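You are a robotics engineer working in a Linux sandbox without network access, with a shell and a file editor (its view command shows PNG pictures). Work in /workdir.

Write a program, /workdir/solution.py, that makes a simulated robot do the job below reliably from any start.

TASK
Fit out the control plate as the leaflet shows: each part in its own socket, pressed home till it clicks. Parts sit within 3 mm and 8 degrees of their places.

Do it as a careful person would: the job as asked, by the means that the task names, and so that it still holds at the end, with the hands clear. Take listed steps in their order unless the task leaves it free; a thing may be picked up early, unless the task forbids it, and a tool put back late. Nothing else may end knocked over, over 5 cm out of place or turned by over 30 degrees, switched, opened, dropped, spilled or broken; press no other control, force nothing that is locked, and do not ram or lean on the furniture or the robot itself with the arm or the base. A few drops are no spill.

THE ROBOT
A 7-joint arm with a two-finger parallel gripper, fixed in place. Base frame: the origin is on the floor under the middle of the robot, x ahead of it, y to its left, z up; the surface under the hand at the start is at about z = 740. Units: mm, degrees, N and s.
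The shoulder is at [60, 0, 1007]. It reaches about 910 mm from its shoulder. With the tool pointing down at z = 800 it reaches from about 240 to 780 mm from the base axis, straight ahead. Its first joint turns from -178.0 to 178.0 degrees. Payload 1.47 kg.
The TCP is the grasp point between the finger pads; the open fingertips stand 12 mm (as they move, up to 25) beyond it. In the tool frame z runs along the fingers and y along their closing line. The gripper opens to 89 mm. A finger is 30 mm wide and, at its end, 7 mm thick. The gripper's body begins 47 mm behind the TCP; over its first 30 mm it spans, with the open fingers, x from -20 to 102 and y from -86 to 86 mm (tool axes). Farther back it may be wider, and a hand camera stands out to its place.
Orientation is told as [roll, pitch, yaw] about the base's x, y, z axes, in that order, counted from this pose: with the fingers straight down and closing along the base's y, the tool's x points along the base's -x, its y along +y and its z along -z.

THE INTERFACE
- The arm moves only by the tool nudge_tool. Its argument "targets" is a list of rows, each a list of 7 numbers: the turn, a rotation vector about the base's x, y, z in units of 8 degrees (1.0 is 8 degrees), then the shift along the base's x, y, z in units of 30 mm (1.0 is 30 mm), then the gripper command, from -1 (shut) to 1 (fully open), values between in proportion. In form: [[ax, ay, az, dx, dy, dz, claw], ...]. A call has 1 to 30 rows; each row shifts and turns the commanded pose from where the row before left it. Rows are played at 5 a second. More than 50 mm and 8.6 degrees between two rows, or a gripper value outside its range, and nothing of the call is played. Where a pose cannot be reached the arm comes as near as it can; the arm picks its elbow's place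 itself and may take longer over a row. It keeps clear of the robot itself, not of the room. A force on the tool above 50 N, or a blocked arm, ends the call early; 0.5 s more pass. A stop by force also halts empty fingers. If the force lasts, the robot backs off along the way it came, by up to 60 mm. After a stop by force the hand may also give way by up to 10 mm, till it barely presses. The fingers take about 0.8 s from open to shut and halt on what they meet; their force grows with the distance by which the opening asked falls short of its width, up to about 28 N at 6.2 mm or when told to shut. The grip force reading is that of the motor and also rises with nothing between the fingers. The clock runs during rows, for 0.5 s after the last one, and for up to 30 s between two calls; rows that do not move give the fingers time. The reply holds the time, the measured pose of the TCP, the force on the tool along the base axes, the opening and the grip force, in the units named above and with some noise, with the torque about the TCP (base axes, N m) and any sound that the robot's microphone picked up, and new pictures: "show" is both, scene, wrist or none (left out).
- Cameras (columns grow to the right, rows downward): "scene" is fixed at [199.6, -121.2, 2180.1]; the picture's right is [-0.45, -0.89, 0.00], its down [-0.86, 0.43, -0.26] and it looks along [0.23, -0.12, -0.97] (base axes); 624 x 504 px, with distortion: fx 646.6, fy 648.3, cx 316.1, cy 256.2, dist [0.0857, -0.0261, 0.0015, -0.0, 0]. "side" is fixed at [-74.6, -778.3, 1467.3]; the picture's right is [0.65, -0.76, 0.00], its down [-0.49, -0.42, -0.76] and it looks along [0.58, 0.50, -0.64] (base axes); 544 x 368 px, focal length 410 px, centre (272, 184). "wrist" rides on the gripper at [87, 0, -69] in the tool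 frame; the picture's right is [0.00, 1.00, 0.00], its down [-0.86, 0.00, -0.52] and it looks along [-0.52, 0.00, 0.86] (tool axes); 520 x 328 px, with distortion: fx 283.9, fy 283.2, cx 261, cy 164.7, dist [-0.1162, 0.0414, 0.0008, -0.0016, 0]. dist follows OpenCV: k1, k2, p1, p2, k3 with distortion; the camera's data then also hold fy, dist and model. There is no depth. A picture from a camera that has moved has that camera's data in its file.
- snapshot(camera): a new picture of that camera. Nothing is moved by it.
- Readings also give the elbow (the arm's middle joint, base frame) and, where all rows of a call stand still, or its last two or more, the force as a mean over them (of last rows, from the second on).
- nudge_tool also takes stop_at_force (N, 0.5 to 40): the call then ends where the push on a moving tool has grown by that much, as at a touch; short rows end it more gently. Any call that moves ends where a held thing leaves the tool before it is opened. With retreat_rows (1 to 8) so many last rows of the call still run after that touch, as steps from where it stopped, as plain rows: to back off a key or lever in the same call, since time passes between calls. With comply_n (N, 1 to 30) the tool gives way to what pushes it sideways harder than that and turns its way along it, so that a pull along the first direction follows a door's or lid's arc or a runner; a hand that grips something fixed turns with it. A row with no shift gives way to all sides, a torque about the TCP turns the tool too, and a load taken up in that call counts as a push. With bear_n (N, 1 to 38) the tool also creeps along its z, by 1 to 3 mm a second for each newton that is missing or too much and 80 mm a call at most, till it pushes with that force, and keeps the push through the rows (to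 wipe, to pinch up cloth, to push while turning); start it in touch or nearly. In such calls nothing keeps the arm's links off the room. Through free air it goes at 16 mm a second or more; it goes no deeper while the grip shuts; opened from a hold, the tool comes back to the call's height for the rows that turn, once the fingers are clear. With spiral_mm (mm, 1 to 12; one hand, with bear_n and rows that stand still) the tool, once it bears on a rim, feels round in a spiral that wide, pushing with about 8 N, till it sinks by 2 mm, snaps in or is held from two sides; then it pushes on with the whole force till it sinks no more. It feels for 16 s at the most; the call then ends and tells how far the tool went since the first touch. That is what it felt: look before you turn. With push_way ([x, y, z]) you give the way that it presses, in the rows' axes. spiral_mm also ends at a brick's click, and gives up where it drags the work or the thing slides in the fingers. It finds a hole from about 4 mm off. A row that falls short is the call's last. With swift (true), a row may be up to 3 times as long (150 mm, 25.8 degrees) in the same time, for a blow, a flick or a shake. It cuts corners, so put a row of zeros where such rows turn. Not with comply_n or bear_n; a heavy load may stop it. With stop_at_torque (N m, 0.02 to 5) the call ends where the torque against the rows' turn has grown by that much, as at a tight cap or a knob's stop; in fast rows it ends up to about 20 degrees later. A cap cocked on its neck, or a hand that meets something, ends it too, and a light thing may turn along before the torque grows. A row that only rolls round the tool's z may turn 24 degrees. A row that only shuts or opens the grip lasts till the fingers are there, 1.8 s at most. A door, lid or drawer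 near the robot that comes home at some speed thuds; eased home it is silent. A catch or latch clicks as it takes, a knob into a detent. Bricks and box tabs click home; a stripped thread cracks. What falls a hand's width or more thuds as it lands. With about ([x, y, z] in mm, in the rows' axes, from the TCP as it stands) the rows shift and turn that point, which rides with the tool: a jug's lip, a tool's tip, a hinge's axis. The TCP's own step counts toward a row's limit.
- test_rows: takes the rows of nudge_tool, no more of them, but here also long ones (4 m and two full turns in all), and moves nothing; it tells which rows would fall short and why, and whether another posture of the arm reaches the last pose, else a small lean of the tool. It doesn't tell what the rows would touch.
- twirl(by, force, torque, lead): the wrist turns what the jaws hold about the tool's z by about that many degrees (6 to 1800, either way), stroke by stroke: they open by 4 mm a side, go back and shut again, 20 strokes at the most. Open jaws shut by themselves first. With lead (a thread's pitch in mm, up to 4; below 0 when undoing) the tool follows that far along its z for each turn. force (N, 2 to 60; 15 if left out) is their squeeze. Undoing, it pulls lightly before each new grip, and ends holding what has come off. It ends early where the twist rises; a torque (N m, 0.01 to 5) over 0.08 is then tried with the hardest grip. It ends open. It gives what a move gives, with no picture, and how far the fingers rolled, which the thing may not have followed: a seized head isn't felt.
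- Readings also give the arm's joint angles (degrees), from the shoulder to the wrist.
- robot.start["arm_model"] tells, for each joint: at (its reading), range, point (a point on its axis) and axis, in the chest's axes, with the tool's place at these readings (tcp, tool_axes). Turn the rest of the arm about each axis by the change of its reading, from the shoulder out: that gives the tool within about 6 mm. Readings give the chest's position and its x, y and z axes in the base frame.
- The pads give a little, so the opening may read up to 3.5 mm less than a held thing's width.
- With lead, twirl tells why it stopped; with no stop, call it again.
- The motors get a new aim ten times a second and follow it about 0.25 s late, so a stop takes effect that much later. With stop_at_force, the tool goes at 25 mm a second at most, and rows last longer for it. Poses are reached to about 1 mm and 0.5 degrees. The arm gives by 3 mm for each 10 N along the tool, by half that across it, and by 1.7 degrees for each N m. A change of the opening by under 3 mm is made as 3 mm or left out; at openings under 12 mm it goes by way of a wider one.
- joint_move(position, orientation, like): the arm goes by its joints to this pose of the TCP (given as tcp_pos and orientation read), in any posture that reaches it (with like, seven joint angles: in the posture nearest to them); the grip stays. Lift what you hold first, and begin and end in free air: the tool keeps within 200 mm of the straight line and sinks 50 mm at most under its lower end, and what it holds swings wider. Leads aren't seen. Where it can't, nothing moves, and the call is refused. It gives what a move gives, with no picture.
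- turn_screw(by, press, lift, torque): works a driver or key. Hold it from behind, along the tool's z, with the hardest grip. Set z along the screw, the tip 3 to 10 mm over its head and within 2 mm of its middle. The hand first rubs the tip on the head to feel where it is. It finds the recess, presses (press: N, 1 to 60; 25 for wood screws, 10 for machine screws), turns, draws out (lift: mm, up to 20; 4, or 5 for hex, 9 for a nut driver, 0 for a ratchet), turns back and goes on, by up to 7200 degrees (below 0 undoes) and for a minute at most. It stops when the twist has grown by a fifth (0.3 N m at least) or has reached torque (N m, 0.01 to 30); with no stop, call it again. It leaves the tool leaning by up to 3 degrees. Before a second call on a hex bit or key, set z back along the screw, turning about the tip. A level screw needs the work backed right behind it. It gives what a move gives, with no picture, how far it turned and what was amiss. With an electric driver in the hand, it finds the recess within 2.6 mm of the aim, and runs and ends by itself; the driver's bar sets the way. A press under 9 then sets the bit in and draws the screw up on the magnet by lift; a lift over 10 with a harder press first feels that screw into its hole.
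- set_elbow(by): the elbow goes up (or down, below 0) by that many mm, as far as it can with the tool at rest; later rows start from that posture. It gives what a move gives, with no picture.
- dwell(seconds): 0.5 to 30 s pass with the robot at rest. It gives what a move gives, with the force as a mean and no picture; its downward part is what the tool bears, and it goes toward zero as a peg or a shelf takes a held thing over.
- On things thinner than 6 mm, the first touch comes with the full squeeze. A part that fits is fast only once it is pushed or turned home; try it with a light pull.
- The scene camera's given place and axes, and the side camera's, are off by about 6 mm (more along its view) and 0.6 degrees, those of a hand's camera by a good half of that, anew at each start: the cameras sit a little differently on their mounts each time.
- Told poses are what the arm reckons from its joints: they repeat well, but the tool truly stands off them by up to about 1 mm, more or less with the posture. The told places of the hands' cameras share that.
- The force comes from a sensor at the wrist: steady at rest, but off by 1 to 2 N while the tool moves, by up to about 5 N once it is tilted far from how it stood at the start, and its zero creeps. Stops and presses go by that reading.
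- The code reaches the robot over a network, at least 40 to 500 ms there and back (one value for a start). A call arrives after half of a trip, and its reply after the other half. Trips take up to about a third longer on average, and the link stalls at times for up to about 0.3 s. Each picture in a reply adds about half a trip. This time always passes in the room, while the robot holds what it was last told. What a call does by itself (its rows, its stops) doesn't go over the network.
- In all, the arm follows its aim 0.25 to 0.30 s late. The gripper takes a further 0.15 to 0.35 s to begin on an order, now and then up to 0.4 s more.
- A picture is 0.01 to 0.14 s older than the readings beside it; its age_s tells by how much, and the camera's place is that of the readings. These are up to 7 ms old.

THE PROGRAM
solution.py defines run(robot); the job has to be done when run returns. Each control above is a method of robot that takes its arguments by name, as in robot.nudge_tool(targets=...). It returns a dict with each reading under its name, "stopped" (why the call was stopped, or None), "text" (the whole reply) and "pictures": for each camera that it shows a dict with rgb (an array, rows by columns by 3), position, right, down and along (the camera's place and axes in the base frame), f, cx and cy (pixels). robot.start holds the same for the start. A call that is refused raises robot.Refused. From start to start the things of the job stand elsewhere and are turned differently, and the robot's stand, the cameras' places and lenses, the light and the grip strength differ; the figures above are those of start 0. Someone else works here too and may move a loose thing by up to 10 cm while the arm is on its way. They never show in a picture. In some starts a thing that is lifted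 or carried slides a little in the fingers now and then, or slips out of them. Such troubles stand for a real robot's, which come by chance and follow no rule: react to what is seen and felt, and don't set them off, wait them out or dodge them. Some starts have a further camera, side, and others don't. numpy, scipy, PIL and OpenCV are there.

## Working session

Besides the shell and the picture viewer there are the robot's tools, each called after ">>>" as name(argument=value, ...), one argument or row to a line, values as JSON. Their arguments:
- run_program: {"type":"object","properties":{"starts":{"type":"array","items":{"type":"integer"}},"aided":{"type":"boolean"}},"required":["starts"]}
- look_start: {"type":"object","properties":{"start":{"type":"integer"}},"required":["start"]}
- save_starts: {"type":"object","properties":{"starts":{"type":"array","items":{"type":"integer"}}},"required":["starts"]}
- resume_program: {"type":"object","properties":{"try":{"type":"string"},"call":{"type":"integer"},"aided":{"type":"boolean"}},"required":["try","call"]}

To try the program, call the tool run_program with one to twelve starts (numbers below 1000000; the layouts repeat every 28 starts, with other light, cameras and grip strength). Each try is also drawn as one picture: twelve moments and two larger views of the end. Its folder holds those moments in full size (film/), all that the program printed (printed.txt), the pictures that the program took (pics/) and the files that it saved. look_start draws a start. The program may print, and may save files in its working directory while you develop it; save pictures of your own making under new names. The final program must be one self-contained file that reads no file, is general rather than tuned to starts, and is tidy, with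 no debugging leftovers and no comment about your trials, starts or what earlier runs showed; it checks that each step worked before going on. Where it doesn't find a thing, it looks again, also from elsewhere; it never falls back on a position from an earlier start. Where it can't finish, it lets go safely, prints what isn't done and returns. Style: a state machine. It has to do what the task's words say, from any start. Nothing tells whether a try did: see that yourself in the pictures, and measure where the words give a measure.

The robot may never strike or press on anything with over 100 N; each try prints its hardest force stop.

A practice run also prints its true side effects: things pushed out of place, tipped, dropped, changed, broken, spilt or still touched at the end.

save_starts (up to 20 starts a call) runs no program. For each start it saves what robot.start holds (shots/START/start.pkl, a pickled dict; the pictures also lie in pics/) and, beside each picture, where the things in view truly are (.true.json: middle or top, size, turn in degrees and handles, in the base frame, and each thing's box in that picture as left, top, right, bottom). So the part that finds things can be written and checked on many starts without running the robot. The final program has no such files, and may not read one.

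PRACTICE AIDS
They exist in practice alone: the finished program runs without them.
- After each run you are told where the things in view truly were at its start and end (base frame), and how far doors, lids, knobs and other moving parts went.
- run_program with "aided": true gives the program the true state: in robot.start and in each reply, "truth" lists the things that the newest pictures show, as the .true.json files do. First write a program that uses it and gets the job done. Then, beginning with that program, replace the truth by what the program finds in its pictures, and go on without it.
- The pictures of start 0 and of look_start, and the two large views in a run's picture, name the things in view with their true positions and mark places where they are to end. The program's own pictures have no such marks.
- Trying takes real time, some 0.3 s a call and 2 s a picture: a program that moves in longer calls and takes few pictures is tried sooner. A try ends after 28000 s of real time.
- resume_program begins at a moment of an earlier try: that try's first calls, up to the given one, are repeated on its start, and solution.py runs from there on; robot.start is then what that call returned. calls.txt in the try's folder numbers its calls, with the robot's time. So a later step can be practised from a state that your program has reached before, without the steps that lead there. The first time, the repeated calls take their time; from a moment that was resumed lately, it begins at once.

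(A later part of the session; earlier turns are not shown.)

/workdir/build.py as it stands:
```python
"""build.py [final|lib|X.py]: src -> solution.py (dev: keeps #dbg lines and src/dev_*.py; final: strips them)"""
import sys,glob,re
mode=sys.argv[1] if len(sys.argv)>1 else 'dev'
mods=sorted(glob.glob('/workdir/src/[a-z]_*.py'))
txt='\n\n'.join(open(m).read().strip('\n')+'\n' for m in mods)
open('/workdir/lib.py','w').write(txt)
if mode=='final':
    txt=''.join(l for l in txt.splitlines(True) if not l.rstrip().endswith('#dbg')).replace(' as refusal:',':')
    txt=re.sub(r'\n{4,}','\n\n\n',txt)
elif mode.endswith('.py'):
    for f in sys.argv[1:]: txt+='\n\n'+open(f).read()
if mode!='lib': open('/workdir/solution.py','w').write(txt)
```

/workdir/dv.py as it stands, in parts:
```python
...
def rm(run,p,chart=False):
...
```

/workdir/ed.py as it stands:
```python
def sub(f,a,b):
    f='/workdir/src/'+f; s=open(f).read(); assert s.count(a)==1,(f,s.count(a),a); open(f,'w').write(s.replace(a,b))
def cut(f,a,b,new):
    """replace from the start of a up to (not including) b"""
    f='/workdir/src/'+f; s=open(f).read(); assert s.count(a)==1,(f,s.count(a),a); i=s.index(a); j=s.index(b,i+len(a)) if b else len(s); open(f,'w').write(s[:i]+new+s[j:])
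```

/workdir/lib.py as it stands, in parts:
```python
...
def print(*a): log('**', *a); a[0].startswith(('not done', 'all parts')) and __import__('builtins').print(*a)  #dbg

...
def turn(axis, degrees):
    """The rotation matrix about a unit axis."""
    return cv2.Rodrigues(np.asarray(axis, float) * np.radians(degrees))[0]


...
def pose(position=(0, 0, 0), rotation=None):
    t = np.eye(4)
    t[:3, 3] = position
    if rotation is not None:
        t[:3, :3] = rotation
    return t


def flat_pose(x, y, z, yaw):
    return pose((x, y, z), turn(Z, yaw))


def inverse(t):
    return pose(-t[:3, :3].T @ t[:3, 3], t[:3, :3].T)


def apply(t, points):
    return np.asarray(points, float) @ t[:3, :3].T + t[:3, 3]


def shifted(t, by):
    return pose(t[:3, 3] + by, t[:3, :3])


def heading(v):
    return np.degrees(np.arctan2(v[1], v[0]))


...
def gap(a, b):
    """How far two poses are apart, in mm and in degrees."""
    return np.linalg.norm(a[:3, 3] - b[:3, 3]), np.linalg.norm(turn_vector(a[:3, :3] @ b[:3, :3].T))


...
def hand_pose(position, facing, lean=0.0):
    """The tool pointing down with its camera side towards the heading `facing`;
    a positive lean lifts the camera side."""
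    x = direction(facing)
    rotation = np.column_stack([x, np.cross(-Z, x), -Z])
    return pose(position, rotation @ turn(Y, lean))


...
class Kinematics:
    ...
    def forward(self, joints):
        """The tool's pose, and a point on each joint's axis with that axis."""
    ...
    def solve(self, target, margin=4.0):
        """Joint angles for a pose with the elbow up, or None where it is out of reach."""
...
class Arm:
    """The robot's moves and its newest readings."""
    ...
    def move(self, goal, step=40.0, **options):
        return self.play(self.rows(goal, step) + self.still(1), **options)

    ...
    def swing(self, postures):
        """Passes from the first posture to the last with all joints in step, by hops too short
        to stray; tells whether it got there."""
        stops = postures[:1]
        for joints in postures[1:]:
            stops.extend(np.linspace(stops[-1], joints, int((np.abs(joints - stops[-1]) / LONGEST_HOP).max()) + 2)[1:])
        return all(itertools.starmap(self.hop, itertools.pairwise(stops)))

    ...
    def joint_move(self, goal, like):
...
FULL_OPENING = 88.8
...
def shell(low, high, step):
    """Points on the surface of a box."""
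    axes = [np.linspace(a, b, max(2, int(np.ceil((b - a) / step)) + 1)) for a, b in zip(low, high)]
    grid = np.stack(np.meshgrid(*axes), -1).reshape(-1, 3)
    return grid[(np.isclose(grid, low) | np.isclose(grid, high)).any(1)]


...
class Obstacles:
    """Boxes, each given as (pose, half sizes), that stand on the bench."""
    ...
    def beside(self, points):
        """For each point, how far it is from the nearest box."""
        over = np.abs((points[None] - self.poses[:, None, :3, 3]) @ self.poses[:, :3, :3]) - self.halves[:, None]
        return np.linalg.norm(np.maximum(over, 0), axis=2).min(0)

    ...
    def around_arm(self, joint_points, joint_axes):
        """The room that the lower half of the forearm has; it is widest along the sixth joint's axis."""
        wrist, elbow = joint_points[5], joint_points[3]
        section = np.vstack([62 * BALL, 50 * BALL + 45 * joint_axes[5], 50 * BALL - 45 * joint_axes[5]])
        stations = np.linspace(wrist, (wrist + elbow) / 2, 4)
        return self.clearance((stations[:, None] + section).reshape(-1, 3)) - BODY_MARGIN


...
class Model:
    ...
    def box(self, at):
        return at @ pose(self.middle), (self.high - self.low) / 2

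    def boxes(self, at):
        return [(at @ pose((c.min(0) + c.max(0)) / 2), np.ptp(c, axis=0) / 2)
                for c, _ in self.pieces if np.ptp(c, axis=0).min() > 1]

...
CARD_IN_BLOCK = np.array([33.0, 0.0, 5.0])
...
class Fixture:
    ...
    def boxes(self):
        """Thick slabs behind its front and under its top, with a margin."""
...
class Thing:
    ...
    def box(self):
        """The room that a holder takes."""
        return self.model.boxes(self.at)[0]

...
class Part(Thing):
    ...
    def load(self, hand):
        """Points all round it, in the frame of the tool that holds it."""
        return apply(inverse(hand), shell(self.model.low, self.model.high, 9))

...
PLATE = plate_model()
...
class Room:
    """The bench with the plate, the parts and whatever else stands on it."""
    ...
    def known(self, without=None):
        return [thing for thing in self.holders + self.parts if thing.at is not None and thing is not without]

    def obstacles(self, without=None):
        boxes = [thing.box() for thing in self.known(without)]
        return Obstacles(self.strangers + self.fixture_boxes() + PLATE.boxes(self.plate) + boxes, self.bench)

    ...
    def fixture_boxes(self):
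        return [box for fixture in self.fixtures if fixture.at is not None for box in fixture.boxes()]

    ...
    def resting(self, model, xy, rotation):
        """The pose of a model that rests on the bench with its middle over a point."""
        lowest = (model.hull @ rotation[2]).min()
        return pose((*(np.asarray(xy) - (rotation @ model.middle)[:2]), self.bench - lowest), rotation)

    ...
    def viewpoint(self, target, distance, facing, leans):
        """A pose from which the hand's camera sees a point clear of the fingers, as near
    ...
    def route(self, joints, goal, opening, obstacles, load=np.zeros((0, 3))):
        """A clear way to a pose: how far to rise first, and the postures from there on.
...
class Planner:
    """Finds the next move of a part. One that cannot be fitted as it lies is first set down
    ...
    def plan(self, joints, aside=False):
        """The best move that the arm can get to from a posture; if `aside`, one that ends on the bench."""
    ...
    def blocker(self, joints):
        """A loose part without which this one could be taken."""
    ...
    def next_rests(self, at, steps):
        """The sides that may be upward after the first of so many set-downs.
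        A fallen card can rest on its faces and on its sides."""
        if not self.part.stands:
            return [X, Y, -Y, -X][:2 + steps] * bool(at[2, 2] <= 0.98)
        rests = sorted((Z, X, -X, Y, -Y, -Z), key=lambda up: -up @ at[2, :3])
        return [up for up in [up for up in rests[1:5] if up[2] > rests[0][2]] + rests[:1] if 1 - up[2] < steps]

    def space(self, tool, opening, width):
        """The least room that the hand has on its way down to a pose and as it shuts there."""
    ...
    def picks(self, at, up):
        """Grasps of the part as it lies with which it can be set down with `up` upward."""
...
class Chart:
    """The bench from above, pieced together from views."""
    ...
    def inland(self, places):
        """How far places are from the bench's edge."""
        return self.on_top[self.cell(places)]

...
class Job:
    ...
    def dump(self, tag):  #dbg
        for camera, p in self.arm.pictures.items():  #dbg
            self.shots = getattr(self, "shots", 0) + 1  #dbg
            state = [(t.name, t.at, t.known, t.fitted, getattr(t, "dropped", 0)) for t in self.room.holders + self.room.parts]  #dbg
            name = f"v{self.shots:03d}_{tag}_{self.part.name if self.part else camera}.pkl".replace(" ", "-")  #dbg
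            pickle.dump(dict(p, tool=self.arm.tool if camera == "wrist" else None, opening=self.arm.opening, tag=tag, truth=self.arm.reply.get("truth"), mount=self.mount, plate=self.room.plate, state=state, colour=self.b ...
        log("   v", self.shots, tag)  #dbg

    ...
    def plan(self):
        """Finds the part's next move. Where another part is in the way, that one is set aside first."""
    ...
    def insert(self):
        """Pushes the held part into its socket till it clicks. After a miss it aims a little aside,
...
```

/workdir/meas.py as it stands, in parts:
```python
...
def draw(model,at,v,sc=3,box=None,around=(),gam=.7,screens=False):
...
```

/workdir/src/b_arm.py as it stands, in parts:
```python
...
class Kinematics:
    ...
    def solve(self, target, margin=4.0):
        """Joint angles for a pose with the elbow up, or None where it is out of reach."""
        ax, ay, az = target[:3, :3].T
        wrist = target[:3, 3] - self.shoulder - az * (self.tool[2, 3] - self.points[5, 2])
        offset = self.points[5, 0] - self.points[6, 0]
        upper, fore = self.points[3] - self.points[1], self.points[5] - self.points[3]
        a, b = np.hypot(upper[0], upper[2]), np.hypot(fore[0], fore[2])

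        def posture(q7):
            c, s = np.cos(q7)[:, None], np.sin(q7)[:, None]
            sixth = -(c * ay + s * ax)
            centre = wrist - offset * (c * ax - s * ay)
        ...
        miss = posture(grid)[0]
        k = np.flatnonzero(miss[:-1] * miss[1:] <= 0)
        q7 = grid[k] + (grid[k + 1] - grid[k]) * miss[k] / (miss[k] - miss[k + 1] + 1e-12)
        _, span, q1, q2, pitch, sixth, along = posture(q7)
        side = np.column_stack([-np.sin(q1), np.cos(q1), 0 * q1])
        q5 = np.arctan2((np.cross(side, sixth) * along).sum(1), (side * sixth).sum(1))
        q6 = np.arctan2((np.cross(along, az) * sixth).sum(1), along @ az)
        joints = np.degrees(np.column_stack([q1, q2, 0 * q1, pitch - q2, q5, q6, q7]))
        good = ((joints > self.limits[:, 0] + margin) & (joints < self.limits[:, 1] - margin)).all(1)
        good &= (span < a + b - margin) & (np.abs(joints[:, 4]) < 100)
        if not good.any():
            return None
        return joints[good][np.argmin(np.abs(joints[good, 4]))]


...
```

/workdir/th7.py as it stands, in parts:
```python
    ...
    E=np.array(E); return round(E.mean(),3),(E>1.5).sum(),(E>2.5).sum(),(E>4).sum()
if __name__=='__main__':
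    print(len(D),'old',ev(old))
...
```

View /tmp/m.png

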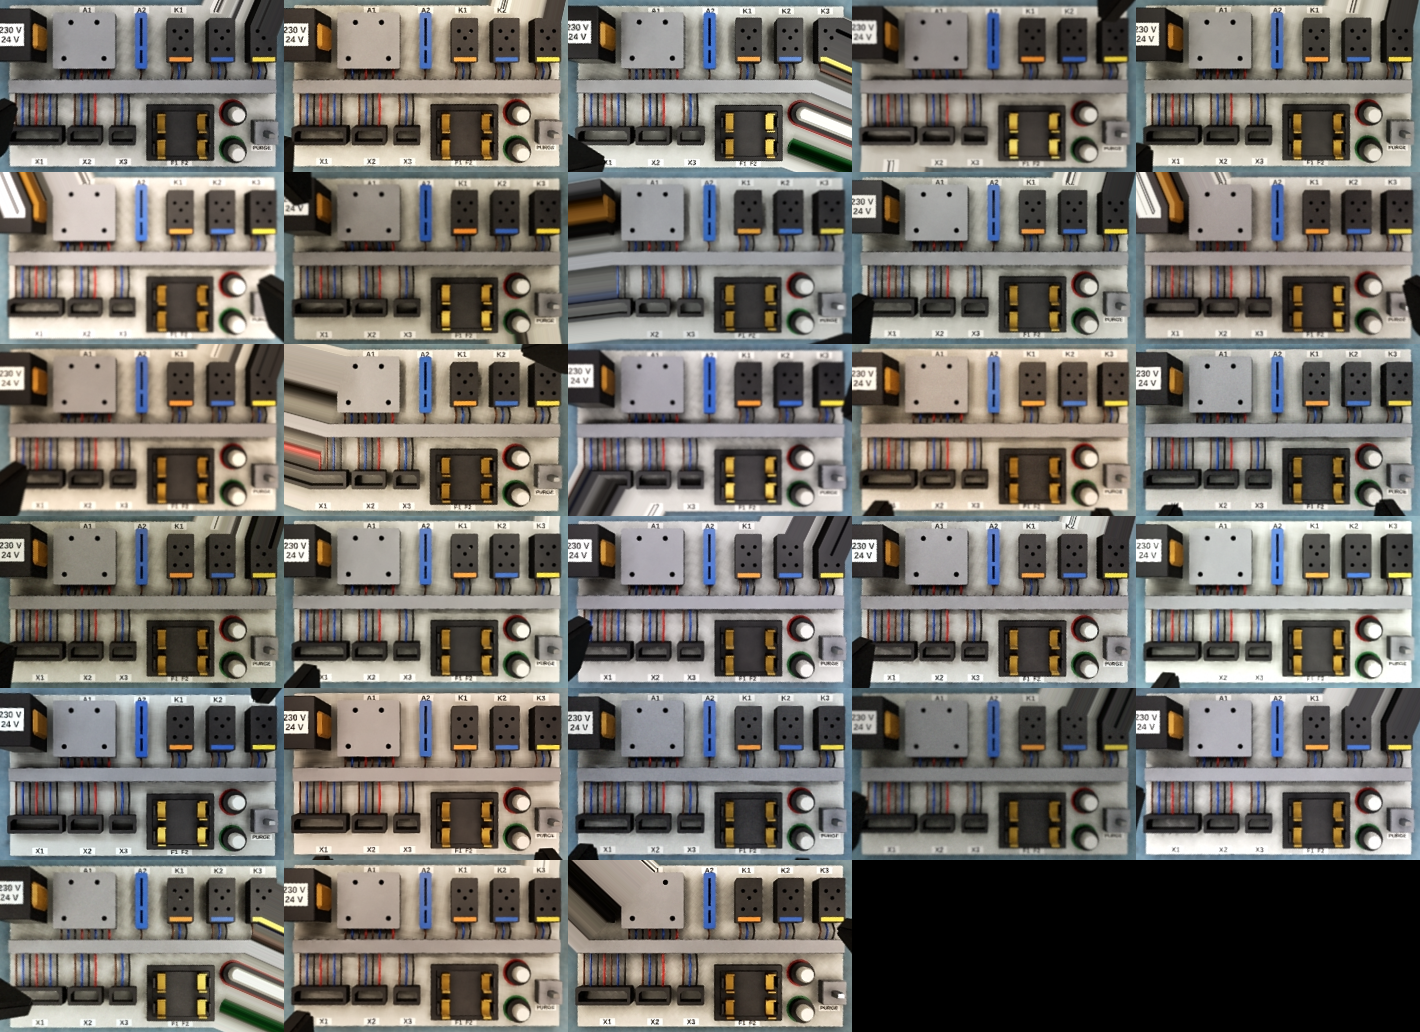

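```bash
cd /workdir && cat tp2.py x_truth.py; cat > lay.py <<'E'
from dv import *
L={}
for d in sorted(glob.glob('runs/02[023]_*')):
    n=int(d.split('start')[1])
    if n%28 in L: continue
    p=pickle.load(open(sorted(glob.glob(d+'/v*_find_*'))[0],'rb'))
    room,_=rm(d[5:],p,True)
    c=room.chart; pts=c.cells[c.top>0]; 
    L[n%28]=(d[5:],room.kinematics,room.plate,[f.at for f in room.fixtures],[(t.name,t.at) for t in room.holders+room.parts],c.top,c.on_top,c.clear,c.cells)
    lf=room.fixtures[0].at
    rel=lambda at:(inverse(lf)@at)
    P=rel(room.plate); parts=np.array([apply(rel(t.at),t.model.middle)[:2] for t in room.parts])
    print(n%28,'sh',room.kinematics.shoulder.round(),'leaf',lf[:2,3].round(),round(heading(lf[:3,0])),'plate',P[:2,3].round(),round(heading(P[:3,0])),'parts',parts.min(0).round(),parts.max(0).round(),'bins',[None if f.at is None else rel(f.at)[:2,3].round() for f in room.fixtures[1:]],'top',pts.min(0),pts.max(0),flush=True)
pickle.dump(L,open('/tmp/lay.pkl','wb'))
E
timeout 570 python3 lay.py
```

```text
# tp2.py RUN:N ... : plan all remaining parts from a saved state, with routes
from dv import *
for a in sys.argv[1:]:
    run,n=a.split(':'); p=pk(run,n); room,_=rm(run,p,True); K=room.kinematics; out=[]; worst=0; t0=time.time(); q=p['q']
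    lean=lambda T:int(round(np.degrees(np.arctan2(T[2,0],-T[2,2]))))
    for part in room.parts:
        if part.fitted: continue
        if part.at is None: out.append('?'); continue
        seq=''
        for k in range(4):
            t1=time.time(); m=Planner(room,part).plan(q); worst=max(worst,time.time()-t1)
            if m is None: seq+='FAIL'; break
            Planner(room,part).has_route(K.solve(shifted(part.at@m.hand,Z*14)),m); way=room.way
            seq+=('F'+(str(lean(part.at@m.hand)) if lean(part.at@m.hand) else '') if m.fits else f'{lean(part.at@m.hand)}>{lean(m.goal@m.hand)}')+f'({way[0]},{way[1]})'
            part.at=room.plate@m.goal if m.fits else m.goal; q=K.solve(shifted(part.at@m.hand,Z*50))
            if m.fits: break
        part.at=room.plate@part.seat; part.fitted=True; out.append(seq)
    print(a,' '.join(out),'| %.0fs %.1f'%(time.time()-t0,worst),flush=True)
def truth_name(p): return p.name.replace(' plug',' terminal plug').replace(' lens',' lamp lens') if 'fuse ' not in p.name or 'cover' in p.name else 'ceramic fuse'
def truth_pose(p,t,bench=740):
    R=turn(Z,t['yaw'])
    if t['tilt']>45: R=R@(turn(Y,-90) if 'relay' in p.name else turn(X,90))
    T=pose(np.array(t['centre'])-R@p.model.middle,R); T[2,3]+=t['foot_top_z'][0]-740+bench-apply(T,p.model.hull)[:,2].min(); return T
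def truth_room(room,things):
    seen={}
    for t in things: seen[(t['name'],tuple(t['centre']))]=t
    things=list(seen.values()); room.fixtures=[]
    for t in things:
        if t['name']=='control plate' and room.plate is None: room.plate=flat_pose(*t['centre'][:2],740,t['yaw'])
        if t['name'] in('plug block','fuse cradle'): room.fixtures.append((flat_pose(*t['centre'],t['yaw']),np.array(t['size'])/2))
    for p in room.parts:
        c=[t for t in things if t['name']==truth_name(p)]
        if c: p.at=truth_pose(p,c[0],room.bench); things.remove(c[0])
    pts=np.array([p.at[:2,3] for p in room.parts if p.at is not None])
    room.spots=np.array([(x,y) for x in np.arange(300,760,15.) for y in np.arange(pts[:,1].min(),pts[:,1].max(),15.)])
    far=pts[pts[:,0]>770]; y=room.plate[1,3]
    room.fixtures.append((pose((900,y,870)),np.array([110,170,130.])))
0 sh [  60.    0. 1007.] leaf [ 804. -192.] 1 plate [-220.  -55.] -91 parts [-444. -432.] [-56. 347.] bins [array([-16., 418.]), array([ -31., -509.])] top [ 245. -845.] [1035.  365.]
1 sh [  60.    0. 1007.] leaf [ 728. -186.] -2 plate [-190.   40.] -88 parts [-376. -369.] [-51. 346.] bins [array([-13., 510.]), array([  15., -416.])] top [ 195. -745.] [985. 465.]
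2 sh [  60.    0. 1007.] leaf [ 749. -135.] 2 plate [-349.  -43.] -11 parts [-406. -367.] [-47. 365.] bins [array([ -3., 409.]), array([ -40., -517.])] top [ 195. -795.] [985. 415.]
3 sh [  60.    0. 1007.] leaf [ 780. -109.] 3 plate [-132.   79.] 91 parts [-406. -372.] [-23. 455.] bins [array([ 26., 481.]), array([ -24., -443.])] top [ 240. -705.] [1040.  520.]
4 sh [  60.    0. 1007.] leaf [820. -72.] -4 plate [-224.  -82.] -86 parts [-437. -547.] [-69. 352.] bins [array([-63., 394.]), array([  -4., -533.])] top [ 245. -750.] [1035.  465.]
5 sh [  60.    0. 1007.] leaf [766. 207.] -4 plate [-230.  -15.] -88 parts [-443. -448.] [ 14. 364.] bins [array([-65., 464.]), array([  -8., -461.])] top [ 185. -405.] [990. 820.]
6 sh [  60.    0. 1007.] leaf [791. 160.] 1 plate [-179.   24.] 95 parts [-412. -436.] [-43. 332.] bins [array([ -4., 464.]), array([ -20., -461.])] top [ 245. -450.] [1035.  765.]
7 sh [  60.   -0. 1007.] leaf [823.  64.] 0 plate [-394.    9.] -175 parts [-394. -413.] [-68. 314.] bins [array([-46., 460.]), array([ -39., -467.])] top [ 245. -545.] [1035.  665.]
8 sh [  60.    0. 1007.] leaf [ 766. -322.] -3 plate [-193.   74.] -95 parts [-486. -374.] [-23. 485.] bins [array([-61., 545.]), array([ -18., -381.])] top [ 195. -850.] [985. 365.]
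9 sh [  60.    0. 1007.] leaf [ 811. -301.] -5 plate [-374.   16.] -143 parts [-428. -343.] [-76. 437.] bins [array([-80., 520.]), array([   8., -403.])] top [ 245. -845.] [1035.  365.]
10 sh [  60.    0. 1007.] leaf [ 759. -267.] 3 plate [-213.   89.] -93 parts [-439. -260.] [-14. 395.] bins [array([ -0., 544.]), array([ -45., -382.])] top [ 195. -795.] [985. 420.]
11 sh [  60.    0. 1007.] leaf [ 765. -162.] -1 plate [-340.  -18.] 170 parts [-455. -366.] [-40. 307.] bins [array([-41., 435.]), array([ -27., -492.])] top [ 195. -795.] [985. 420.]
16 sh [  60.    0. 1007.] leaf [ 803. -167.] -4 plate [-217.   62.] -86 parts [-468. -353.] [-91. 484.] bins [array([-59., 538.]), array([   6., -386.])] top [ 245. -695.] [1040.  515.]
17 sh [  60.    0. 1007.] leaf [ 759. -271.] -2 plate [-219.   25.] -89 parts [-417. -333.] [-79. 445.] bins [array([-41., 494.]), array([ -17., -433.])] top [ 195. -850.] [985. 365.]
18 sh [  60.    0. 1007.] leaf [737. -92.] 0 plate [-191.  -66.] -91 parts [-435. -508.] [-72. 300.] bins [array([ -4., 366.]), array([ -12., -561.])] top [ 195. -795.] [980. 415.]
19 sh [  60.    0. 1007.] leaf [813. -90.] -4 plate [-202.  -12.] -89 parts [-463. -486.] [-49. 349.] bins [array([-65., 410.]), array([   8., -514.])] top [ 245. -745.] [1035.  465.]
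20 sh [  60.   -0. 1007.] leaf [718. 111.] 4 plate [-140.  -91.] 93 parts [-399. -521.] [-52. 332.] bins [array([ 35., 360.]), array([ -25., -564.])] top [ 195. -595.] [985. 615.]
21 sh [  60.    0. 1007.] leaf [773.  85.] 2 plate [-240.  -64.] -92 parts [-439. -460.] [-57. 367.] bins [array([-30., 391.]), array([ -60., -536.])] top [ 195. -600.] [985. 620.]
22 sh [  60.   -0. 1007.] leaf [ 754. -101.] -4 plate [-197.   48.] -86 parts [-477. -445.] [-78. 455.] bins [array([-57., 471.]), array([   6., -453.])] top [ 195. -700.] [980. 515.]
23 sh [  60.    0. 1007.] leaf [ 741. -197.] -2 plate [-207.   -9.] -85 parts [-433. -411.] [-20. 402.] bins [array([-30., 470.]), array([   6., -456.])] top [ 190. -795.] [980. 415.]
12 sh [  60.    0. 1007.] leaf [ 762. -265.] 0 plate [-317.   49.] 91 parts [-433. -328.] [-37. 419.] bins [array([-35., 490.]), array([ -30., -436.])] top [ 190. -845.] [985. 365.]
13 sh [  60.    0. 1007.] leaf [ 806. -108.] 1 plate [-244.   85.] -93 parts [-415. -312.] [-72. 526.] bins [array([-15., 535.]), array([ -32., -392.])] top [ 245. -645.] [1040.  565.]
14 sh [  60.    0. 1007.] leaf [740.  39.] 0 plate [-210.  -32.] -90 parts [-401. -480.] [  1. 387.] bins [array([-10., 435.]), array([ -11., -491.])] top [ 195. -595.] [980. 615.]
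15 sh [  60.    0. 1007.] leaf [ 796. -212.] 7 plate [-202.   46.] -97 parts [-430. -377.] [-16. 438.] bins [array([ 41., 485.]), array([ -65., -435.])] top [ 245. -795.] [1035.  415.]
24 sh [  60.   -0. 1007.] leaf [ 727. -140.] 5 plate [-176.  -79.] -92 parts [-415. -462.] [ -4. 262.] bins [array([ 33., 363.]), array([ -44., -561.])] top [ 195. -845.] [985. 365.]
25 sh [  60.    0. 1007.] leaf [ 750. -245.] 0 plate [-365.   40.] -8 parts [-425. -344.] [-41. 382.] bins [array([-21., 469.]), array([ -17., -459.])] top [ 195. -855.] [990. 365.]
26 sh [  60.    0. 1007.] leaf [ 846. -166.] 9 plate [-183.  100.] -100 parts [-410. -289.] [ 94. 555.] bins [array([ 73., 535.]), array([ -79., -379.])] top [ 295. -695.] [1080.  515.]
27 sh [  60.    0. 1007.] leaf [ 809. -171.] -1 plate [-280.   42.] -151 parts [-430. -390.] [ 21. 460.] bins [array([-40., 494.]), array([ -19., -432.])] top [ 245. -750.] [1035.  465.]
```

```bash
cd /workdir && cat > lay2.py <<'E'
from dv import *
L=pickle.load(open('/tmp/lay.pkl','rb'))
S={'part':[],'plate':[],'leaf':[],'bins':[],'hold':[],'edge':[],'reach':[],'pl_leaf':[],'pl_reach':[],'bl_plate':[],'bl_leaf':[]}
def foot(t): return apply(t.at,shell(t.model.low,t.model.high,6))
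for k,(run,K,plate,fx,things,top,on_top,clear,cells) in sorted(L.items()):
    room=Room(K); room.plate=plate
    for f,at in zip(room.fixtures,fx): f.at=at
    for t,(n,at) in zip(room.holders+room.parts,things): t.at=at
    O=lambda b:Obstacles(b,740)
    for p in room.parts:
        if not p.stands: continue
        pts=foot(p)
        S['part'].append(O([q.box() for q in room.parts if q is not p and q.stands]).beside(pts).min())
        S['plate'].append(O(PLATE.boxes(plate)).beside(pts).min())
        S['leaf'].append(O(room.fixtures[0].boxes()).beside(pts).min())
        S['bins'].append(O(room.fixtures[1].boxes()+room.fixtures[2].boxes()).beside(pts).min())
        S['hold'].append(O([h.box() for h in room.holders if h.at is not None]).beside(pts).min())
        m=apply(p.at,p.model.middle); S['reach'].append(np.hypot(m[0]-60,m[1]))
        i=np.round((m[:2]-cells[0,0])/5).astype(int); S['edge'].append(on_top[i[0],i[1]])
    pp=apply(plate,shell(PLATE.low,PLATE.high*(1,1,0.2),8))
    S['pl_leaf'].append(O(room.fixtures[0].boxes()).beside(pp).min()); S['pl_reach'].append(np.hypot(pp[:,0]-60,pp[:,1]).max())
    S['bl_plate'].append(O([room.holders[0].box()]).beside(pp).min())
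    S['bl_leaf'].append(O(room.fixtures[0].boxes()).beside(foot(room.holders[0])).min())
for k,v in S.items(): v=np.sort(v); print(k,v[:5].round(),np.percentile(v,[10,50,90]).round(),v[-5:].round())
E
timeout 300 python3 lay2.py
```

```text
part [17. 17. 18. 18. 22.] [ 29.  60. 129.] [203. 220. 222. 227. 229.]
plate [13. 16. 17. 18. 18.] [ 32. 108. 251.] [310. 334. 338. 345. 350.]
leaf [17. 18. 19. 20. 22.] [ 50. 263. 396.] [454. 456. 458. 477. 478.]
bins [27. 30. 39. 41. 45.] [110. 300. 447.] [503. 504. 505. 506. 522.]
hold [ 1. 13. 13. 16. 17.] [ 33. 101. 195.] [241. 245. 247. 253. 258.]
edge [ 81.  86. 100. 105. 105.] [148. 239. 325.] [372. 372. 377. 377. 382.]
reach [243. 250. 254. 266. 275.] [363. 593. 730.] [826. 828. 838. 843. 852.]
pl_leaf [40. 45. 73. 78. 81.] [ 76. 119. 208.] [192. 207. 210. 227. 243.]
pl_reach [530. 546. 554. 563. 574.] [560. 651. 702.] [700. 701. 703. 714. 724.]
bl_plate [23. 49. 54. 57. 60.] [ 56. 122. 167.] [155. 162. 180. 192. 205.]
bl_leaf [ 44.  89.  91.  98. 112.] [ 96. 160. 229.] [217. 228. 231. 235. 268.]
```

```bash
cd /workdir && cat > synth.py <<'E'
# synth.py a b : plan all parts on random layouts a..b-1
from dv import *
L=pickle.load(open('/tmp/lay.pkl','rb'))
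O=lambda b:Obstacles(b,740)
def foot(t): return apply(t.at,shell(t.model.low,t.model.high,6))
def make(seed):
    R=np.random.default_rng(seed); run,K,plate,fx,things,top,on_top,clear,cells=L[int(R.integers(28))]
    room=Room(K)
    for f,at in zip(room.fixtures,fx): f.at=at
    c=Chart.__new__(Chart); c.cells,c.top,c.on_top,c.tall=cells,top,on_top,0*top; room.chart=c
    lf=fx[0][:2,3]; mid=cells[top>0].mean(0)
    while True:
        yaw=R.choice([-90,-90,90])+R.normal()*4 if R.random()<.6 else R.uniform(-180,180)
        room.plate=flat_pose(lf[0]+R.uniform(-395,-130),lf[1]+R.uniform(-100,100),740,yaw)
        pp=apply(room.plate,shell(PLATE.low,PLATE.high*(1,1,.2),8))
        if O(room.fixture_boxes()).beside(pp).min()>38 and np.hypot(pp[:,0]-60,pp[:,1]).max()<735 and c.inland(pp).min()>30: break
    def put(t,draw,m):
        while True:
            t.at=draw(); pts=foot(t); p=apply(t.at,t.model.middle)
            if room.obstacles(t).beside(pts).min()>m and 240<np.hypot(p[0]-60,p[1])<855 and c.inland(p)>80 and p[0]<lf[0]+40 and abs(p[1]-mid[1])<480 and O([t.box()]).beside(np.array([apply(o.at,o.model.middle) for o in room.known(t)]+[room.plate[:3,3]])).min()>5: return
    b,cr=room.holders
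    put(b,lambda:flat_pose(R.uniform(420,660),room.plate[1,3]+R.uniform(200,360),740,-90+R.normal()*15),25)
    put(cr,lambda:flat_pose(R.uniform(540,680),room.plate[1,3]-R.uniform(150,330),740,-90),15)
    for p in room.parts:
        if not p.stands: p.at=b.at@pose(CARD_IN_BLOCK); continue
        put(p,lambda:room.resting(p.model,(R.uniform(290,890) if R.random()<.3 else R.uniform(290,760),mid[1]+R.uniform(-470,470)),turn(Z,R.uniform(0,360))@p.lies),15)
    g=np.dstack([cells,np.full(cells.shape[:2],745.)]).reshape(-1,3); ob=room.obstacles()
    c.clear=(top*(np.concatenate([ob.beside(g[i:i+5000]) for i in range(0,len(g),5000)]).reshape(top.shape)>3)).astype(np.uint8)
    return room
def plan_all(room):
    K=room.kinematics; q=K.solve(hand_pose((400,0,1080),0,20)); out=[]; worst=0
    lean=lambda T:int(round(np.degrees(np.arctan2(T[2,0],-T[2,2]))))
    for part in room.parts:
        seq=''; m0=apply(part.at,part.model.middle)
        v=room.viewpoint(m0,240,heading(m0-K.shoulder),(10,25,40,55))
        if v is None or not room.route(q,v,FULL_OPENING,room.obstacles()): seq+='NOVIEW'
        else: q=K.solve(v)
        for k in range(6):
            t1=time.time(); P=Planner(room,part); m=P.plan(q); worst=max(worst,time.time()-t1)
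            if m is None:
                o=P.blocker(q)
                if o is None: seq+=f'FAIL({part.name} seat{len(P.seatings)} r{np.hypot(m0[0]-60,m0[1]):.0f})'; break
                mo=Planner(room,o).plan(q,True); o.at=mo.goal; seq+='B'; continue
            seq+=('F' if m.fits else 's')+('!' if P.margin<1 else '')
            part.at=room.plate@m.goal if m.fits else m.goal; q=K.solve(shifted(part.at@m.hand,Z*50))
            if m.fits: break
            part.former.append(m.goal)
        part.at=room.plate@part.seat; part.fitted=True; out.append(seq)
    return out,worst
if __name__=='__main__':
    for s in range(int(sys.argv[1]),int(sys.argv[2])):
        t0=time.time(); room=make(s); P=room.plate; out,worst=plan_all(room)
        print(s,P[:2,3].round(),round(heading(P[:3,0])),' '.join(out),'| %.0fs %.0f'%(time.time()-t0,worst),flush=True)
E
export OMP_NUM_THREADS=1 OPENBLAS_NUM_THREADS=1; (timeout 560 python3 synth.py 0 40 > /tmp/s0.txt 2>&1 & timeout 560 python3 synth.py 100 140 > /tmp/s1.txt 2>&1; wait); cat /tmp/s0.txt /tmp/s1.txt
```

```text
0 [ 350. -134.] -87 sF F ssF sF ssF FAIL(green plug seat0 r741) sF sF F F F F F sF | 8s 1
1 [519. -98.] -92 F F sF ssF sF ssF ssF ssF F F F F F F | 9s 1
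2 [ 370. -177.] -92 F F sF ssF sF ssF ssF ssF F F sF F F F | 9s 1
3 [ 514. -182.] -88 F F ssF sF sF sF ssF ssF F F F F F sF | 11s 1
4 [345. 133.] 97 F F sF sF sF sF sF sF F F F F F F | 9s 1
5 [ 418. -181.] 6 F F ssF sF ssF sF sF sF F F F F F F | 9s 1
6 [ 466. -168.] -100 F F sF ssF sF ssF ssF sF F F F sF F sF | 13s 2
7 [ 511. -206.] 99 F F sF sF ssF ssF sF ssF F F F F F F | 12s 2
8 [532. 185.] -65 F F sF sF sF sF sF sF F F sF F F F | 9s 1
9 [ 576. -119.] 83 F F sF sF ssF sF sF sF F F F F F F | 10s 1
10 [418.  87.] 87 sF F sF sF sF sF sF sF F F sF F F F | 9s 1
11 [ 393. -180.] -85 F F sF sF sF sF ssF sF F F F F F F | 8s 1
12 [ 411. -301.] -112 F F sF sF sF ssF sF sF sF sF sF F F sF | 9s 1
13 [ 424. -329.] 112 F F ssF sF sF ssF ssF sF sF sF F sF F F | 11s 1
14 [653. -44.] 84 F F sF sF sF ssF ssF ssF F sF F F F F | 10s 1
15 [ 543. -174.] 92 sF F ssF sF ssF sF ssF ssF F F F F F F | 13s 1
16 [ 494. -188.] -86 sF F sF sF sF sF sF ssF F F F F F F | 8s 1
17 [421.  54.] 88 F F sF sF ssF sF sF sF F F F F F F | 9s 1
18 [ 377. -151.] -79 sF F ssF sF sF ssF ssF sF F F sF F F F | 9s 1
19 [ 424. -205.] -81 F F ssF ssF sF sF ssF sF F F F F F F | 9s 1
20 [ 471. -158.] -84 F F ssF sF sF sF ssF sF sF sF F F sF F | 16s 6
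21 [ 394. -296.] 76 F F sF sF ssF ssF sF ssF F F F F F F | 11s 1
22 [552.  77.] -95 F F ssF ssF sF sF ssF sF F F F F F F | 11s 1
23 [ 391. -143.] -107 sF F sF sF ssF sF sF sF F F sF F F F | 10s 1
24 [ 498. -254.] -95 F F ssF sF sF sF ssF ssF F F F F F F | 10s 1
25 [442. -60.] -92 F F sF ssF sF sF sF sF F F F F F F | 8s 1
26 [521. -77.] -85 F F sF sF sF ssF ssF sF F sF F sF F sF | 12s 2
27 [ 495. -105.] 94 sF F ssF sF sF ssF sF sF F F F sF F sF | 10s 1
28 [ 351. -182.] 96 F F sF ssF ssF sF sF sF F F F F F sF | 10s 1
29 [ 522. -240.] -91 F F sF sF ssF ssF ssF ssF sF F F F F sF | 11s 1
30 [511. -79.] -94 F F sF sF ssF sF sF sF F F F F F F | 10s 1
31 [ 527. -177.] 92 sF F sF sF sF sF ssF ssF F sF F F F F | 9s 1
32 [ 418. -102.] -90 sF F sF sF sF ssF ssF sF F F F F F sF | 9s 1
33 [ 400. -122.] -88 F F sF ssF sF ssF ssF sF sF sF F F F F | 9s 1
34 [ 506. -189.] -93 F F sF sF sF sF sF sF F F F F F F | 7s 1
35 [ 605. -216.] -85 F F sF sF ssF sF ssF sF F F F F F F | 10s 1
36 [ 471. -230.] -91 sF F sF sF sF sF ssF sF F F F sF F sF | 10s 1
37 [ 612. -108.] -155 F F sF sF sF sF sF sF F F F F F F | 8s 1
38 [564. 247.] -87 F F sF ssF ssF ssF ssF sF F sF F F F F | 10s 1
39 [ 495. -155.] -89 sF F sF sF sF sF sF ssF F F F F F F | 8s 1
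100 [390. 180.] 93 F F sF sF ssF sF sF sF F F F F F F | 7s 1
101 [ 467. -227.] 133 F F ssF ssF ssF sF sF sF F F F F sF F | 10s 1
102 [ 446. -228.] -86 F F sF ssF ssF sF ssF sF F sF F sF F F | 11s 1
103 [ 629. -141.] -87 F F sF ssF sF sF ssF ssF sF sF F F sF F | 12s 1
104 [ 451. -115.] -102 F F sF sF ssF sF sF ssF sF F F F F F | 10s 1
105 [563.  43.] -145 F F sF ssF sF sF sF sF F sF F F F F | 10s 1
106 [ 438. -247.] 92 F F sF sF sF sF sF sF F F sF F F F | 9s 1
107 [ 549. -137.] -90 sF F ssF sF sF ssF sF ssF F F sF sF F F | 11s 1
108 [ 502. -243.] -138 F F sF sF sF sF sF sF F sF F sF F F | 11s 1
109 [ 489. -193.] 90 F F ssF sF ssF ssF sF ssF F sF F F sF F | 11s 1
110 [ 541. -219.] 95 F F sF sF sF sF sF sF F F F F F F | 10s 1
111 [585. -54.] -89 F F sF sF sF ssF ssF ssF F F F F F sF | 9s 1
112 [376. 123.] 108 F F sF sF sF ssF sF sF F sF F F F sF | 8s 1
113 [ 533. -330.] -90 F F ssF sF ssF sF sF ssF F F F F F F | 9s 1
114 [612. -50.] 86 F F sF ssF sF sF sF sF sF F sF F F sF | 10s 1
115 [ 472. -328.] 90 F F sF ssF sF ssF ssF ssF F F F sF F F | 11s 1
116 [541. 123.] -88 F F sF sF sF sF sF sF F F sF F F F | 7s 1
117 [ 481. -107.] 85 F F sF sF ssF sF sF sF F F F F F F | 10s 1
118 [ 421. -261.] -80 F F sF sF sF sF ssF ssF F F F F F F | 8s 1
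119 [ 408. -111.] 115 F F sF sF ssF sF sF sF F F F F F F | 9s 1
120 [ 508. -362.] -85 F F sF sF ssF sF ssF sF sF F F F sF sF | 10s 1
121 [582.  83.] -89 F F ssF sF sF sF ssF sF F F F sF F F | 10s 1
122 [388. -75.] 90 sF F sF ssF ssF sF sF sF F sF F F F sF | 11s 1
123 [ 458. -256.] 95 F F ssF ssF ssF sF sF sF F F F sF F F | 13s 1
124 [ 488. -151.] -116 F F sF sF sF sF sF ssF F F F F F F | 8s 1
125 [ 415. -345.] 89 F F sF sF sF sF sF sF F F sF F F F | 9s 1
126 [ 398. -326.] 84 F F ssF ssF sF sF ssF sF F F F F F F | 10s 1
127 [586.   3.] -88 F F sF sF sF sF sF ssF F F sF F F F | 10s 1
128 [ 525. -174.] -93 F F sF sF sF sF sF sF sF F F sF sF F | 11s 1
129 [ 638. -157.] -91 F F sF sF sF ssF ssF ssF F F F sF sF F | 10s 1
130 [431. 162.] -93 F F sF ssF sF sF sF sF F F F sF F F | 10s 1
131 [ 450. -192.] 12 F F sF sF s!sF sF sF sF sF F F F F F | 9s 1
132 [ 580. -130.] 88 sF F sF ssF sF sF sF sF sF F F F F F | 9s 1
133 [498.  59.] 86 F F ssF ssF sF sF ssF sF F sF F F F F | 10s 1
134 [585.  45.] 92 F F sF sF sF sF sF sF F F F sF F F | 10s 1
135 [642. -90.] -90 F F sF sF ssF sF sF sF F F F F F F | 8s 1
136 [ 513. -104.] -84 F F sF sF sF ssF ssF sF sF F F F F sF | 10s 1
137 [ 577. -115.] 87 F F sF sF sF sF sF sF F F sF F F F | 9s 1
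138 [ 387. -176.] -92 F F sF sF ssF sF sF sF F sF F sF F F | 8s 1
139 [ 387. -175.] -91 F F ssF ssF sF sF sF ssF F F F F F sF | 10s 1
```

```bash
cd /workdir && cat > /tmp/t.py <<'E'
import sys; sys.path.insert(0,'/workdir')
from synth import *
room=make(0); K=room.kinematics; print(K.limits.T)
for x in (240,260,280,300,320,360):
    print(x,[None if (q:=K.solve(hand_pose((x,-26,790),f),0)) is None else q.round() for f in (0,90,180)])
part=room.parts[5]
for p in room.parts[:5]: p.at=room.plate@p.seat; p.fitted=True
P=Planner(room,part); seat=room.plate@part.seat
for f in (0,90,180,270):
    t=hand_pose(apply(seat,(0,0,30)),heading(seat[:3,0])+f); q=K.solve(t,7.)
    print(f,q,P.space(t,20,16), q is not None and P.obstacles.around_arm(*K.forward(q)[1:]))
E
timeout 100 python3 /tmp/t.py
```

```text
[[-175. -116. -175.   -3. -175.  -95. -175.]
 [ 175.  118.  175.  181.  175.  178.  175.]]
240 [None, None, None]
260 [None, None, None]
280 [array([ -7., -30.,  -0., 178.,   0.,  32.,  -7.]), array([ -7., -30.,  -0., 178.,   0.,  32., -97.]), array([ -7., -30.,  -0., 178.,   0.,  32., 173.])]
300 [array([ -6., -24.,  -0., 174.,   0.,  30.,  -6.]), array([ -6., -24.,  -0., 174.,   0.,  30., -96.]), array([ -6., -24.,  -0., 174.,   0.,  30., 174.])]
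320 [array([ -6., -19.,  -0., 171.,  -0.,  28.,  -6.]), array([ -6., -19.,  -0., 171.,  -0.,  28., -96.]), array([ -6., -19.,  -0., 171.,  -0.,  28., 174.])]
360 [array([ -5., -11.,  -0., 163.,  -0.,  28.,  -5.]), array([ -5., -11.,  -0., 163.,  -0.,  28., -95.]), None]
0 None -inf False
90 None -inf False
180 None -inf False
270 None -inf False
```

```bash
cd /workdir && cat > x10.py <<'E'
def run(robot):
    import builtins
    arm = Arm(robot); K = arm.kinematics
    for f in (0, 90):
        t = hand_pose((340, 60, 880), f); arm.swing([arm.joints, K.solve(t)])
        arm.move(hand_pose((340, 60, 795), f), 15)
        for x in (310, 295, 285, 275, 265, 255, 245):
            g = hand_pose((x, 40, 795), f); arm.move(g, 10)
            builtins.print(f, x, arm.tool[:3, 3] - g[:3, 3], gap(arm.tool, g)[1].round(1), arm.joints, K.solve(g, -10), arm.stopped)
        arm.move(hand_pose((340, 60, 880), f), 15)
        for x in (300, 285, 275):
            g = hand_pose((x, 40, 830), f); q = K.solve(g, -10); ok = arm.joint_move(g, q)
            builtins.print('jm', ok, x, arm.tool[:3, 3] - g[:3, 3], arm.joints, q)
E
python3 build.py x10.py
```

```text
(no output)
```

>>> run_program(
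  starts=[0],
  aided=true,
)

```text
start 0: the program ran to its end; ended at 45 s after 27 calls; force stops 0; side effects: none; picture: runs/024_start0/film.png
truly, at the start (base frame, mm): control plate middle [584.0, -251.0, 762.0], turned -91.0 degrees; control box middle [407.0, -108.0, 767.0], turned 50.0 degrees; orange relay middle [442.0, -341.0, 751.0], turned 166.0 degrees; blue relay middle [366.0, -572.0, 751.0], turned 42.0 degrees; yellow relay middle [715.0, -228.0, 751.0], turned -72.0 degrees; flame card middle [617.0, 16.0, 770.0], turned -98.0 degrees; green terminal plug middle [645.0, 150.0, 748.0], turned 83.0 degrees; brown terminal plug middle [719.0, -132.0, 748.0], turned -124.0 degrees; white terminal plug middle [389.0, -10.0, 748.0], turned 157.0 degrees; ceramic fuse middle [523.0, -570.0, 747.0], turned -120.0 degrees; ceramic fuse middle [437.0, -245.0, 747.0], turned -6.0 degrees; fuse cover middle [402.0, -461.0, 753.0], turned -142.0 degrees; red lamp lens middle [557.0, -626.0, 749.0], turned -154.0 degrees; green lamp lens middle [403.0, -199.0, 749.0], turned -24.0 degrees; timer knob middle [743.0, -75.0, 749.0], turned 88.0 degrees; plug block middle [621.0, 48.0, 746.0], turned -98.0 degrees
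truly, at the end (base frame, mm): control plate middle [584.0, -251.0, 762.0], turned -91.0 degrees; control box middle [407.0, -108.0, 767.0], turned 50.0 degrees; orange relay middle [442.0, -341.0, 751.0], turned 166.0 degrees; blue relay middle [366.0, -572.0, 751.0], turned 42.0 degrees; yellow relay middle [715.0, -228.0, 751.0], turned -72.0 degrees; flame card middle [617.0, 16.0, 770.0], turned -98.0 degrees; green terminal plug middle [645.0, 150.0, 748.0], turned 83.0 degrees; brown terminal plug middle [719.0, -132.0, 748.0], turned -124.0 degrees; white terminal plug middle [389.0, -10.0, 748.0], turned 157.0 degrees; ceramic fuse middle [523.0, -570.0, 747.0], turned -120.0 degrees; ceramic fuse middle [437.0, -245.0, 747.0], turned -6.0 degrees; fuse cover middle [402.0, -461.0, 753.0], turned -142.0 degrees; red lamp lens middle [557.0, -626.0, 749.0], turned -154.0 degrees; green lamp lens middle [403.0, -199.0, 749.0], turned -24.0 degrees; timer knob middle [743.0, -75.0, 749.0], turned 88.0 degrees; plug block middle [621.0, 48.0, 746.0], turned -98.0 degrees
-0.1] 0.2 [  9.9 -22.2  -1.2 171.8  -0.8  30.6   9.4] [  9.09 -22.38   0.   171.96  -0.    30.41   9.09] None
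0 295 [-0.4 -0.3  0.1] 0.3 [ 10.1 -26.8  -0.4 175.   -0.9  31.5  10.4] [  9.66 -26.37   0.   174.76  -0.    31.62   9.66] None
0 285 [0.3 0.2 0.2] 0.4 [ 10.4 -29.1  -0.4 176.4  -0.3  32.9  10.8] [ 10.08 -29.3    0.   176.62  -0.    32.68  10.08] None
0 275 [0.  0.4 0.2] 0.4 [ 10.7 -32.8   0.1 178.7  -0.4  33.9  11.1] [ 10.53 -32.49   0.   178.48   0.    34.01  10.53] None
0 265 [ 0.  -0.3  0.1] 0.5 [ 11.  -36.1  -0.6 180.5   0.2  35.5  10.4] [ 11.04 -35.99   0.   180.34   0.    35.65  11.04] None
0 255 [ 0.1 -0.2 -0.7] 0.1 [ 28.4 -41.7 -28.6 181.  -29.   40.9  29. ] [ 11.59 -39.87   0.   182.2    0.    37.67  11.59] None
0 245 [-0.2  0.5  0.5] 0.2 [ 41.2 -53.1 -48.4 181.  -48.8  52.6  42. ] [ 12.19 -44.24   0.   184.08  -0.    40.16  12.19] None
jm True 300 [ 0.2  0.  -0.2] [  9.3 -33.7   0.2 171.8   0.1  41.9   9.3] [  9.46 -33.76   0.   171.83  -0.    41.94   9.46]
jm True 285 [ 0.2 -0.4 -0.1] [  9.8 -38.6   0.4 174.5   0.3  44.    9.8] [ 10.08 -38.5    0.   174.44  -0.    44.06  10.08]
jm True 275 [0.  0.5 0.1] [ 10.2 -42.    0.7 176.1   0.6  45.8  10.2] [ 10.53 -41.95   0.   176.15   0.    45.8   10.53]
90 310 [ 0.1  0.5 -0.7] 0.3 [ 11.5 -22.   -3.1 171.8  -1.9  30.4 -79.9] [  9.09 -22.38   0.   171.96  -0.    30.41 -80.91] None
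90 295 [-0.2 -0.3  0.4] 0.4 [ 11.3 -26.5  -2.1 174.7  -2.5  32.  -78.4] [  9.66 -26.37   0.   174.76  -0.    31.62 -80.34] None
90 285 [ 0.2  0.6 -0.4] 0.1 [ 11.7 -29.3  -2.3 176.7  -2.   32.4 -78.5] [ 10.08 -29.3    0.   176.62  -0.    32.68 -79.92] None
90 275 [ 0.  -1.1  0.6] 0.2 [ 11.7 -32.9  -2.2 178.6  -2.1  34.2 -78.4] [ 10.53 -32.49   0.   178.48   0.    34.01 -79.47] None
90 265 [0.  0.6 0.3] 0.0 [ 12.3 -36.   -1.8 180.3  -1.8  35.7 -77.7] [ 11.04 -35.99   0.   180.34   0.    35.65 -78.96] None
90 255 [-0.1  0.  -0.1] 0.0 [ 28.7 -42.1 -29.  181.1 -29.6  41.1 -60.5] [ 11.59 -39.87   0.   182.2    0.    37.67 -78.41] None
90 245 [-0.4 -0.2 -0.3] 0.0 [ 41.2 -53.2 -49.  181.1 -49.6  52.5 -47.8] [ 12.19 -44.24   0.   184.08  -0.    40.16 -77.81] None
jm True 300 [-0.4 -0.2 -0.3] [  9.9 -33.8  -0.6 171.9  -0.5  41.9 -80.3] [  9.46 -33.76   0.   171.83  -0.    41.94 -80.54]
jm True 285 [ 0.   0.1 -0.2] [ 10.4 -38.5  -0.5 174.5  -0.4  44.  -79.8] [ 10.08 -38.5    0.   174.44  -0.    44.06 -79.92]
jm True 275 [-0.2  0.  -0.2] [ 10.8 -42.   -0.3 176.2  -0.2  45.8 -79.4] [ 10.53 -41.95   0.   176.15   0.    45.8  -79.47]
```

```bash
cd /workdir && cat > /tmp/e4.py <<'E'
import sys,re; sys.path.insert(0,'/workdir')
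from ed import *
sub('b_arm.py','''        """Joint angles for a pose with the elbow up, or None where it is out of reach."""
''','''        """Joint angles for a pose with the elbow up, or None where it is out of reach.
        They keep a margin to their stops, but with the tool straight down the elbow may fold fully."""
''')
sub('b_arm.py','''        good = ((joints > self.limits[:, 0] + margin) & (joints < self.limits[:, 1] - margin)).all(1)
''','''        slack = np.where((np.arange(7) == 3) & (az[2] < -0.999), 1.0, margin)
        good = ((joints > self.limits[:, 0] + slack) & (joints < self.limits[:, 1] - slack)).all(1)
''')
E
python3 /tmp/e4.py; python3 build.py; sed -i 's/yaw=R.choice(\[-90,-90,90\])+R.normal()\*4 if R.random()<.6 else/yaw=R.choice([-90,-90,90])+R.normal()*4 if R.random()<(.6 if seed<1000 else .1) else/' synth.py; export OMP_NUM_THREADS=1 OPENBLAS_NUM_THREADS=1; timeout 30 python3 synth.py 0 1; (timeout 530 python3 synth.py 1000 1050 > /tmp/s0.txt 2>&1 & timeout 530 python3 synth.py 1100 1150 > /tmp/s1.txt 2>&1; wait); cat /tmp/s0.txt /tmp/s1.txt | grep -E "FAIL|NOVIEW|B|!|sss|Error"; cat /tmp/s0.txt /tmp/s1.txt | wc -l
```

```text
0 [ 350. -134.] -87 sF F ssF sF ssF ssF sF sF F F F F F sF | 8s 1
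1017 [ 573. -257.] 170 F F sF sF sF sF sF sF F F FAIL(fuse cover seat4 r845) F F F | 7s 1
1046 [ 534. -229.] 56 F F FAIL(orange relay seat4 r841) sF ssF ssF sF sF F F F F sF F | 11s 1
1113 [ 541. -108.] 93 sF F ssF sF ssF sF FAIL(brown plug seat2 r769) sF F F F F F F | 11s 2
100
```

```bash
cd /workdir && cat > /tmp/t.py <<'E'
import sys; sys.path.insert(0,'/workdir')
from synth import *
import matplotlib
E
cat > /tmp/t.py <<'E'
import sys; sys.path.insert(0,'/workdir')
from synth import *
ims=[]
for s,name in ((1017,'fuse cover'),(1046,'orange relay'),(1113,'brown plug')):
    room=make(s); part=next(p for p in room.parts if p.name==name)
    for p in room.parts[:room.parts.index(part)]: p.at=room.plate@p.seat; p.fitted=True
    m=apply(part.at,part.model.middle); im=np.full((450,450,3),255,np.uint8)
    px=lambda P:np.column_stack([225-(P[:,1]-m[1])*.9,225-(P[:,0]-m[0])*.9]).round().astype(np.int32)
    for at,h in room.fixture_boxes()+PLATE.boxes(room.plate)+[t.box() for t in room.known()]:
        cv2.polylines(im,[cv2.convexHull(px(apply(at,shell(-h,h,500))))],True,(0,0,0))
    at,h=part.box(); cv2.fillConvexPoly(im,cv2.convexHull(px(apply(at,shell(-h,h,500)))),(0,0,255))
    cv2.arrowedLine(im,(225,225),tuple(px((m+60*part.at[:3,2])[None])[0].tolist()),(255,0,0))
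    cv2.line(im,(225,225),tuple(px(np.array([[60,0,0.]]))[0].tolist()),(0,200,0))
    ims.append(im); P=Planner(room,part); P.margin=.3
    print(name,m,room.obstacles(part).beside(foot(part)).min(),[(up,len(list(P.picks(part.at,up)))) for up in P.next_rests(part.at,3)])
cv2.imwrite('/tmp/m.png',np.hstack(ims))
E
timeout 200 python3 /tmp/t.py
```

```text
fuse cover [ 653.09 -602.01  753.15] 89.89228104031375 [(array([0., 0., 1.]), 0)]
orange relay [ 755.49 -473.57  751.  ] 60.75868488000858 [(array([0., 0., 1.]), 0), (array([1., 0., 0.]), 0)]
brown plug [785.62 254.37 748.02] 28.11996220621468 [(array([0., 0., 1.]), 0), (array([0., 1., 0.]), 0)]
```

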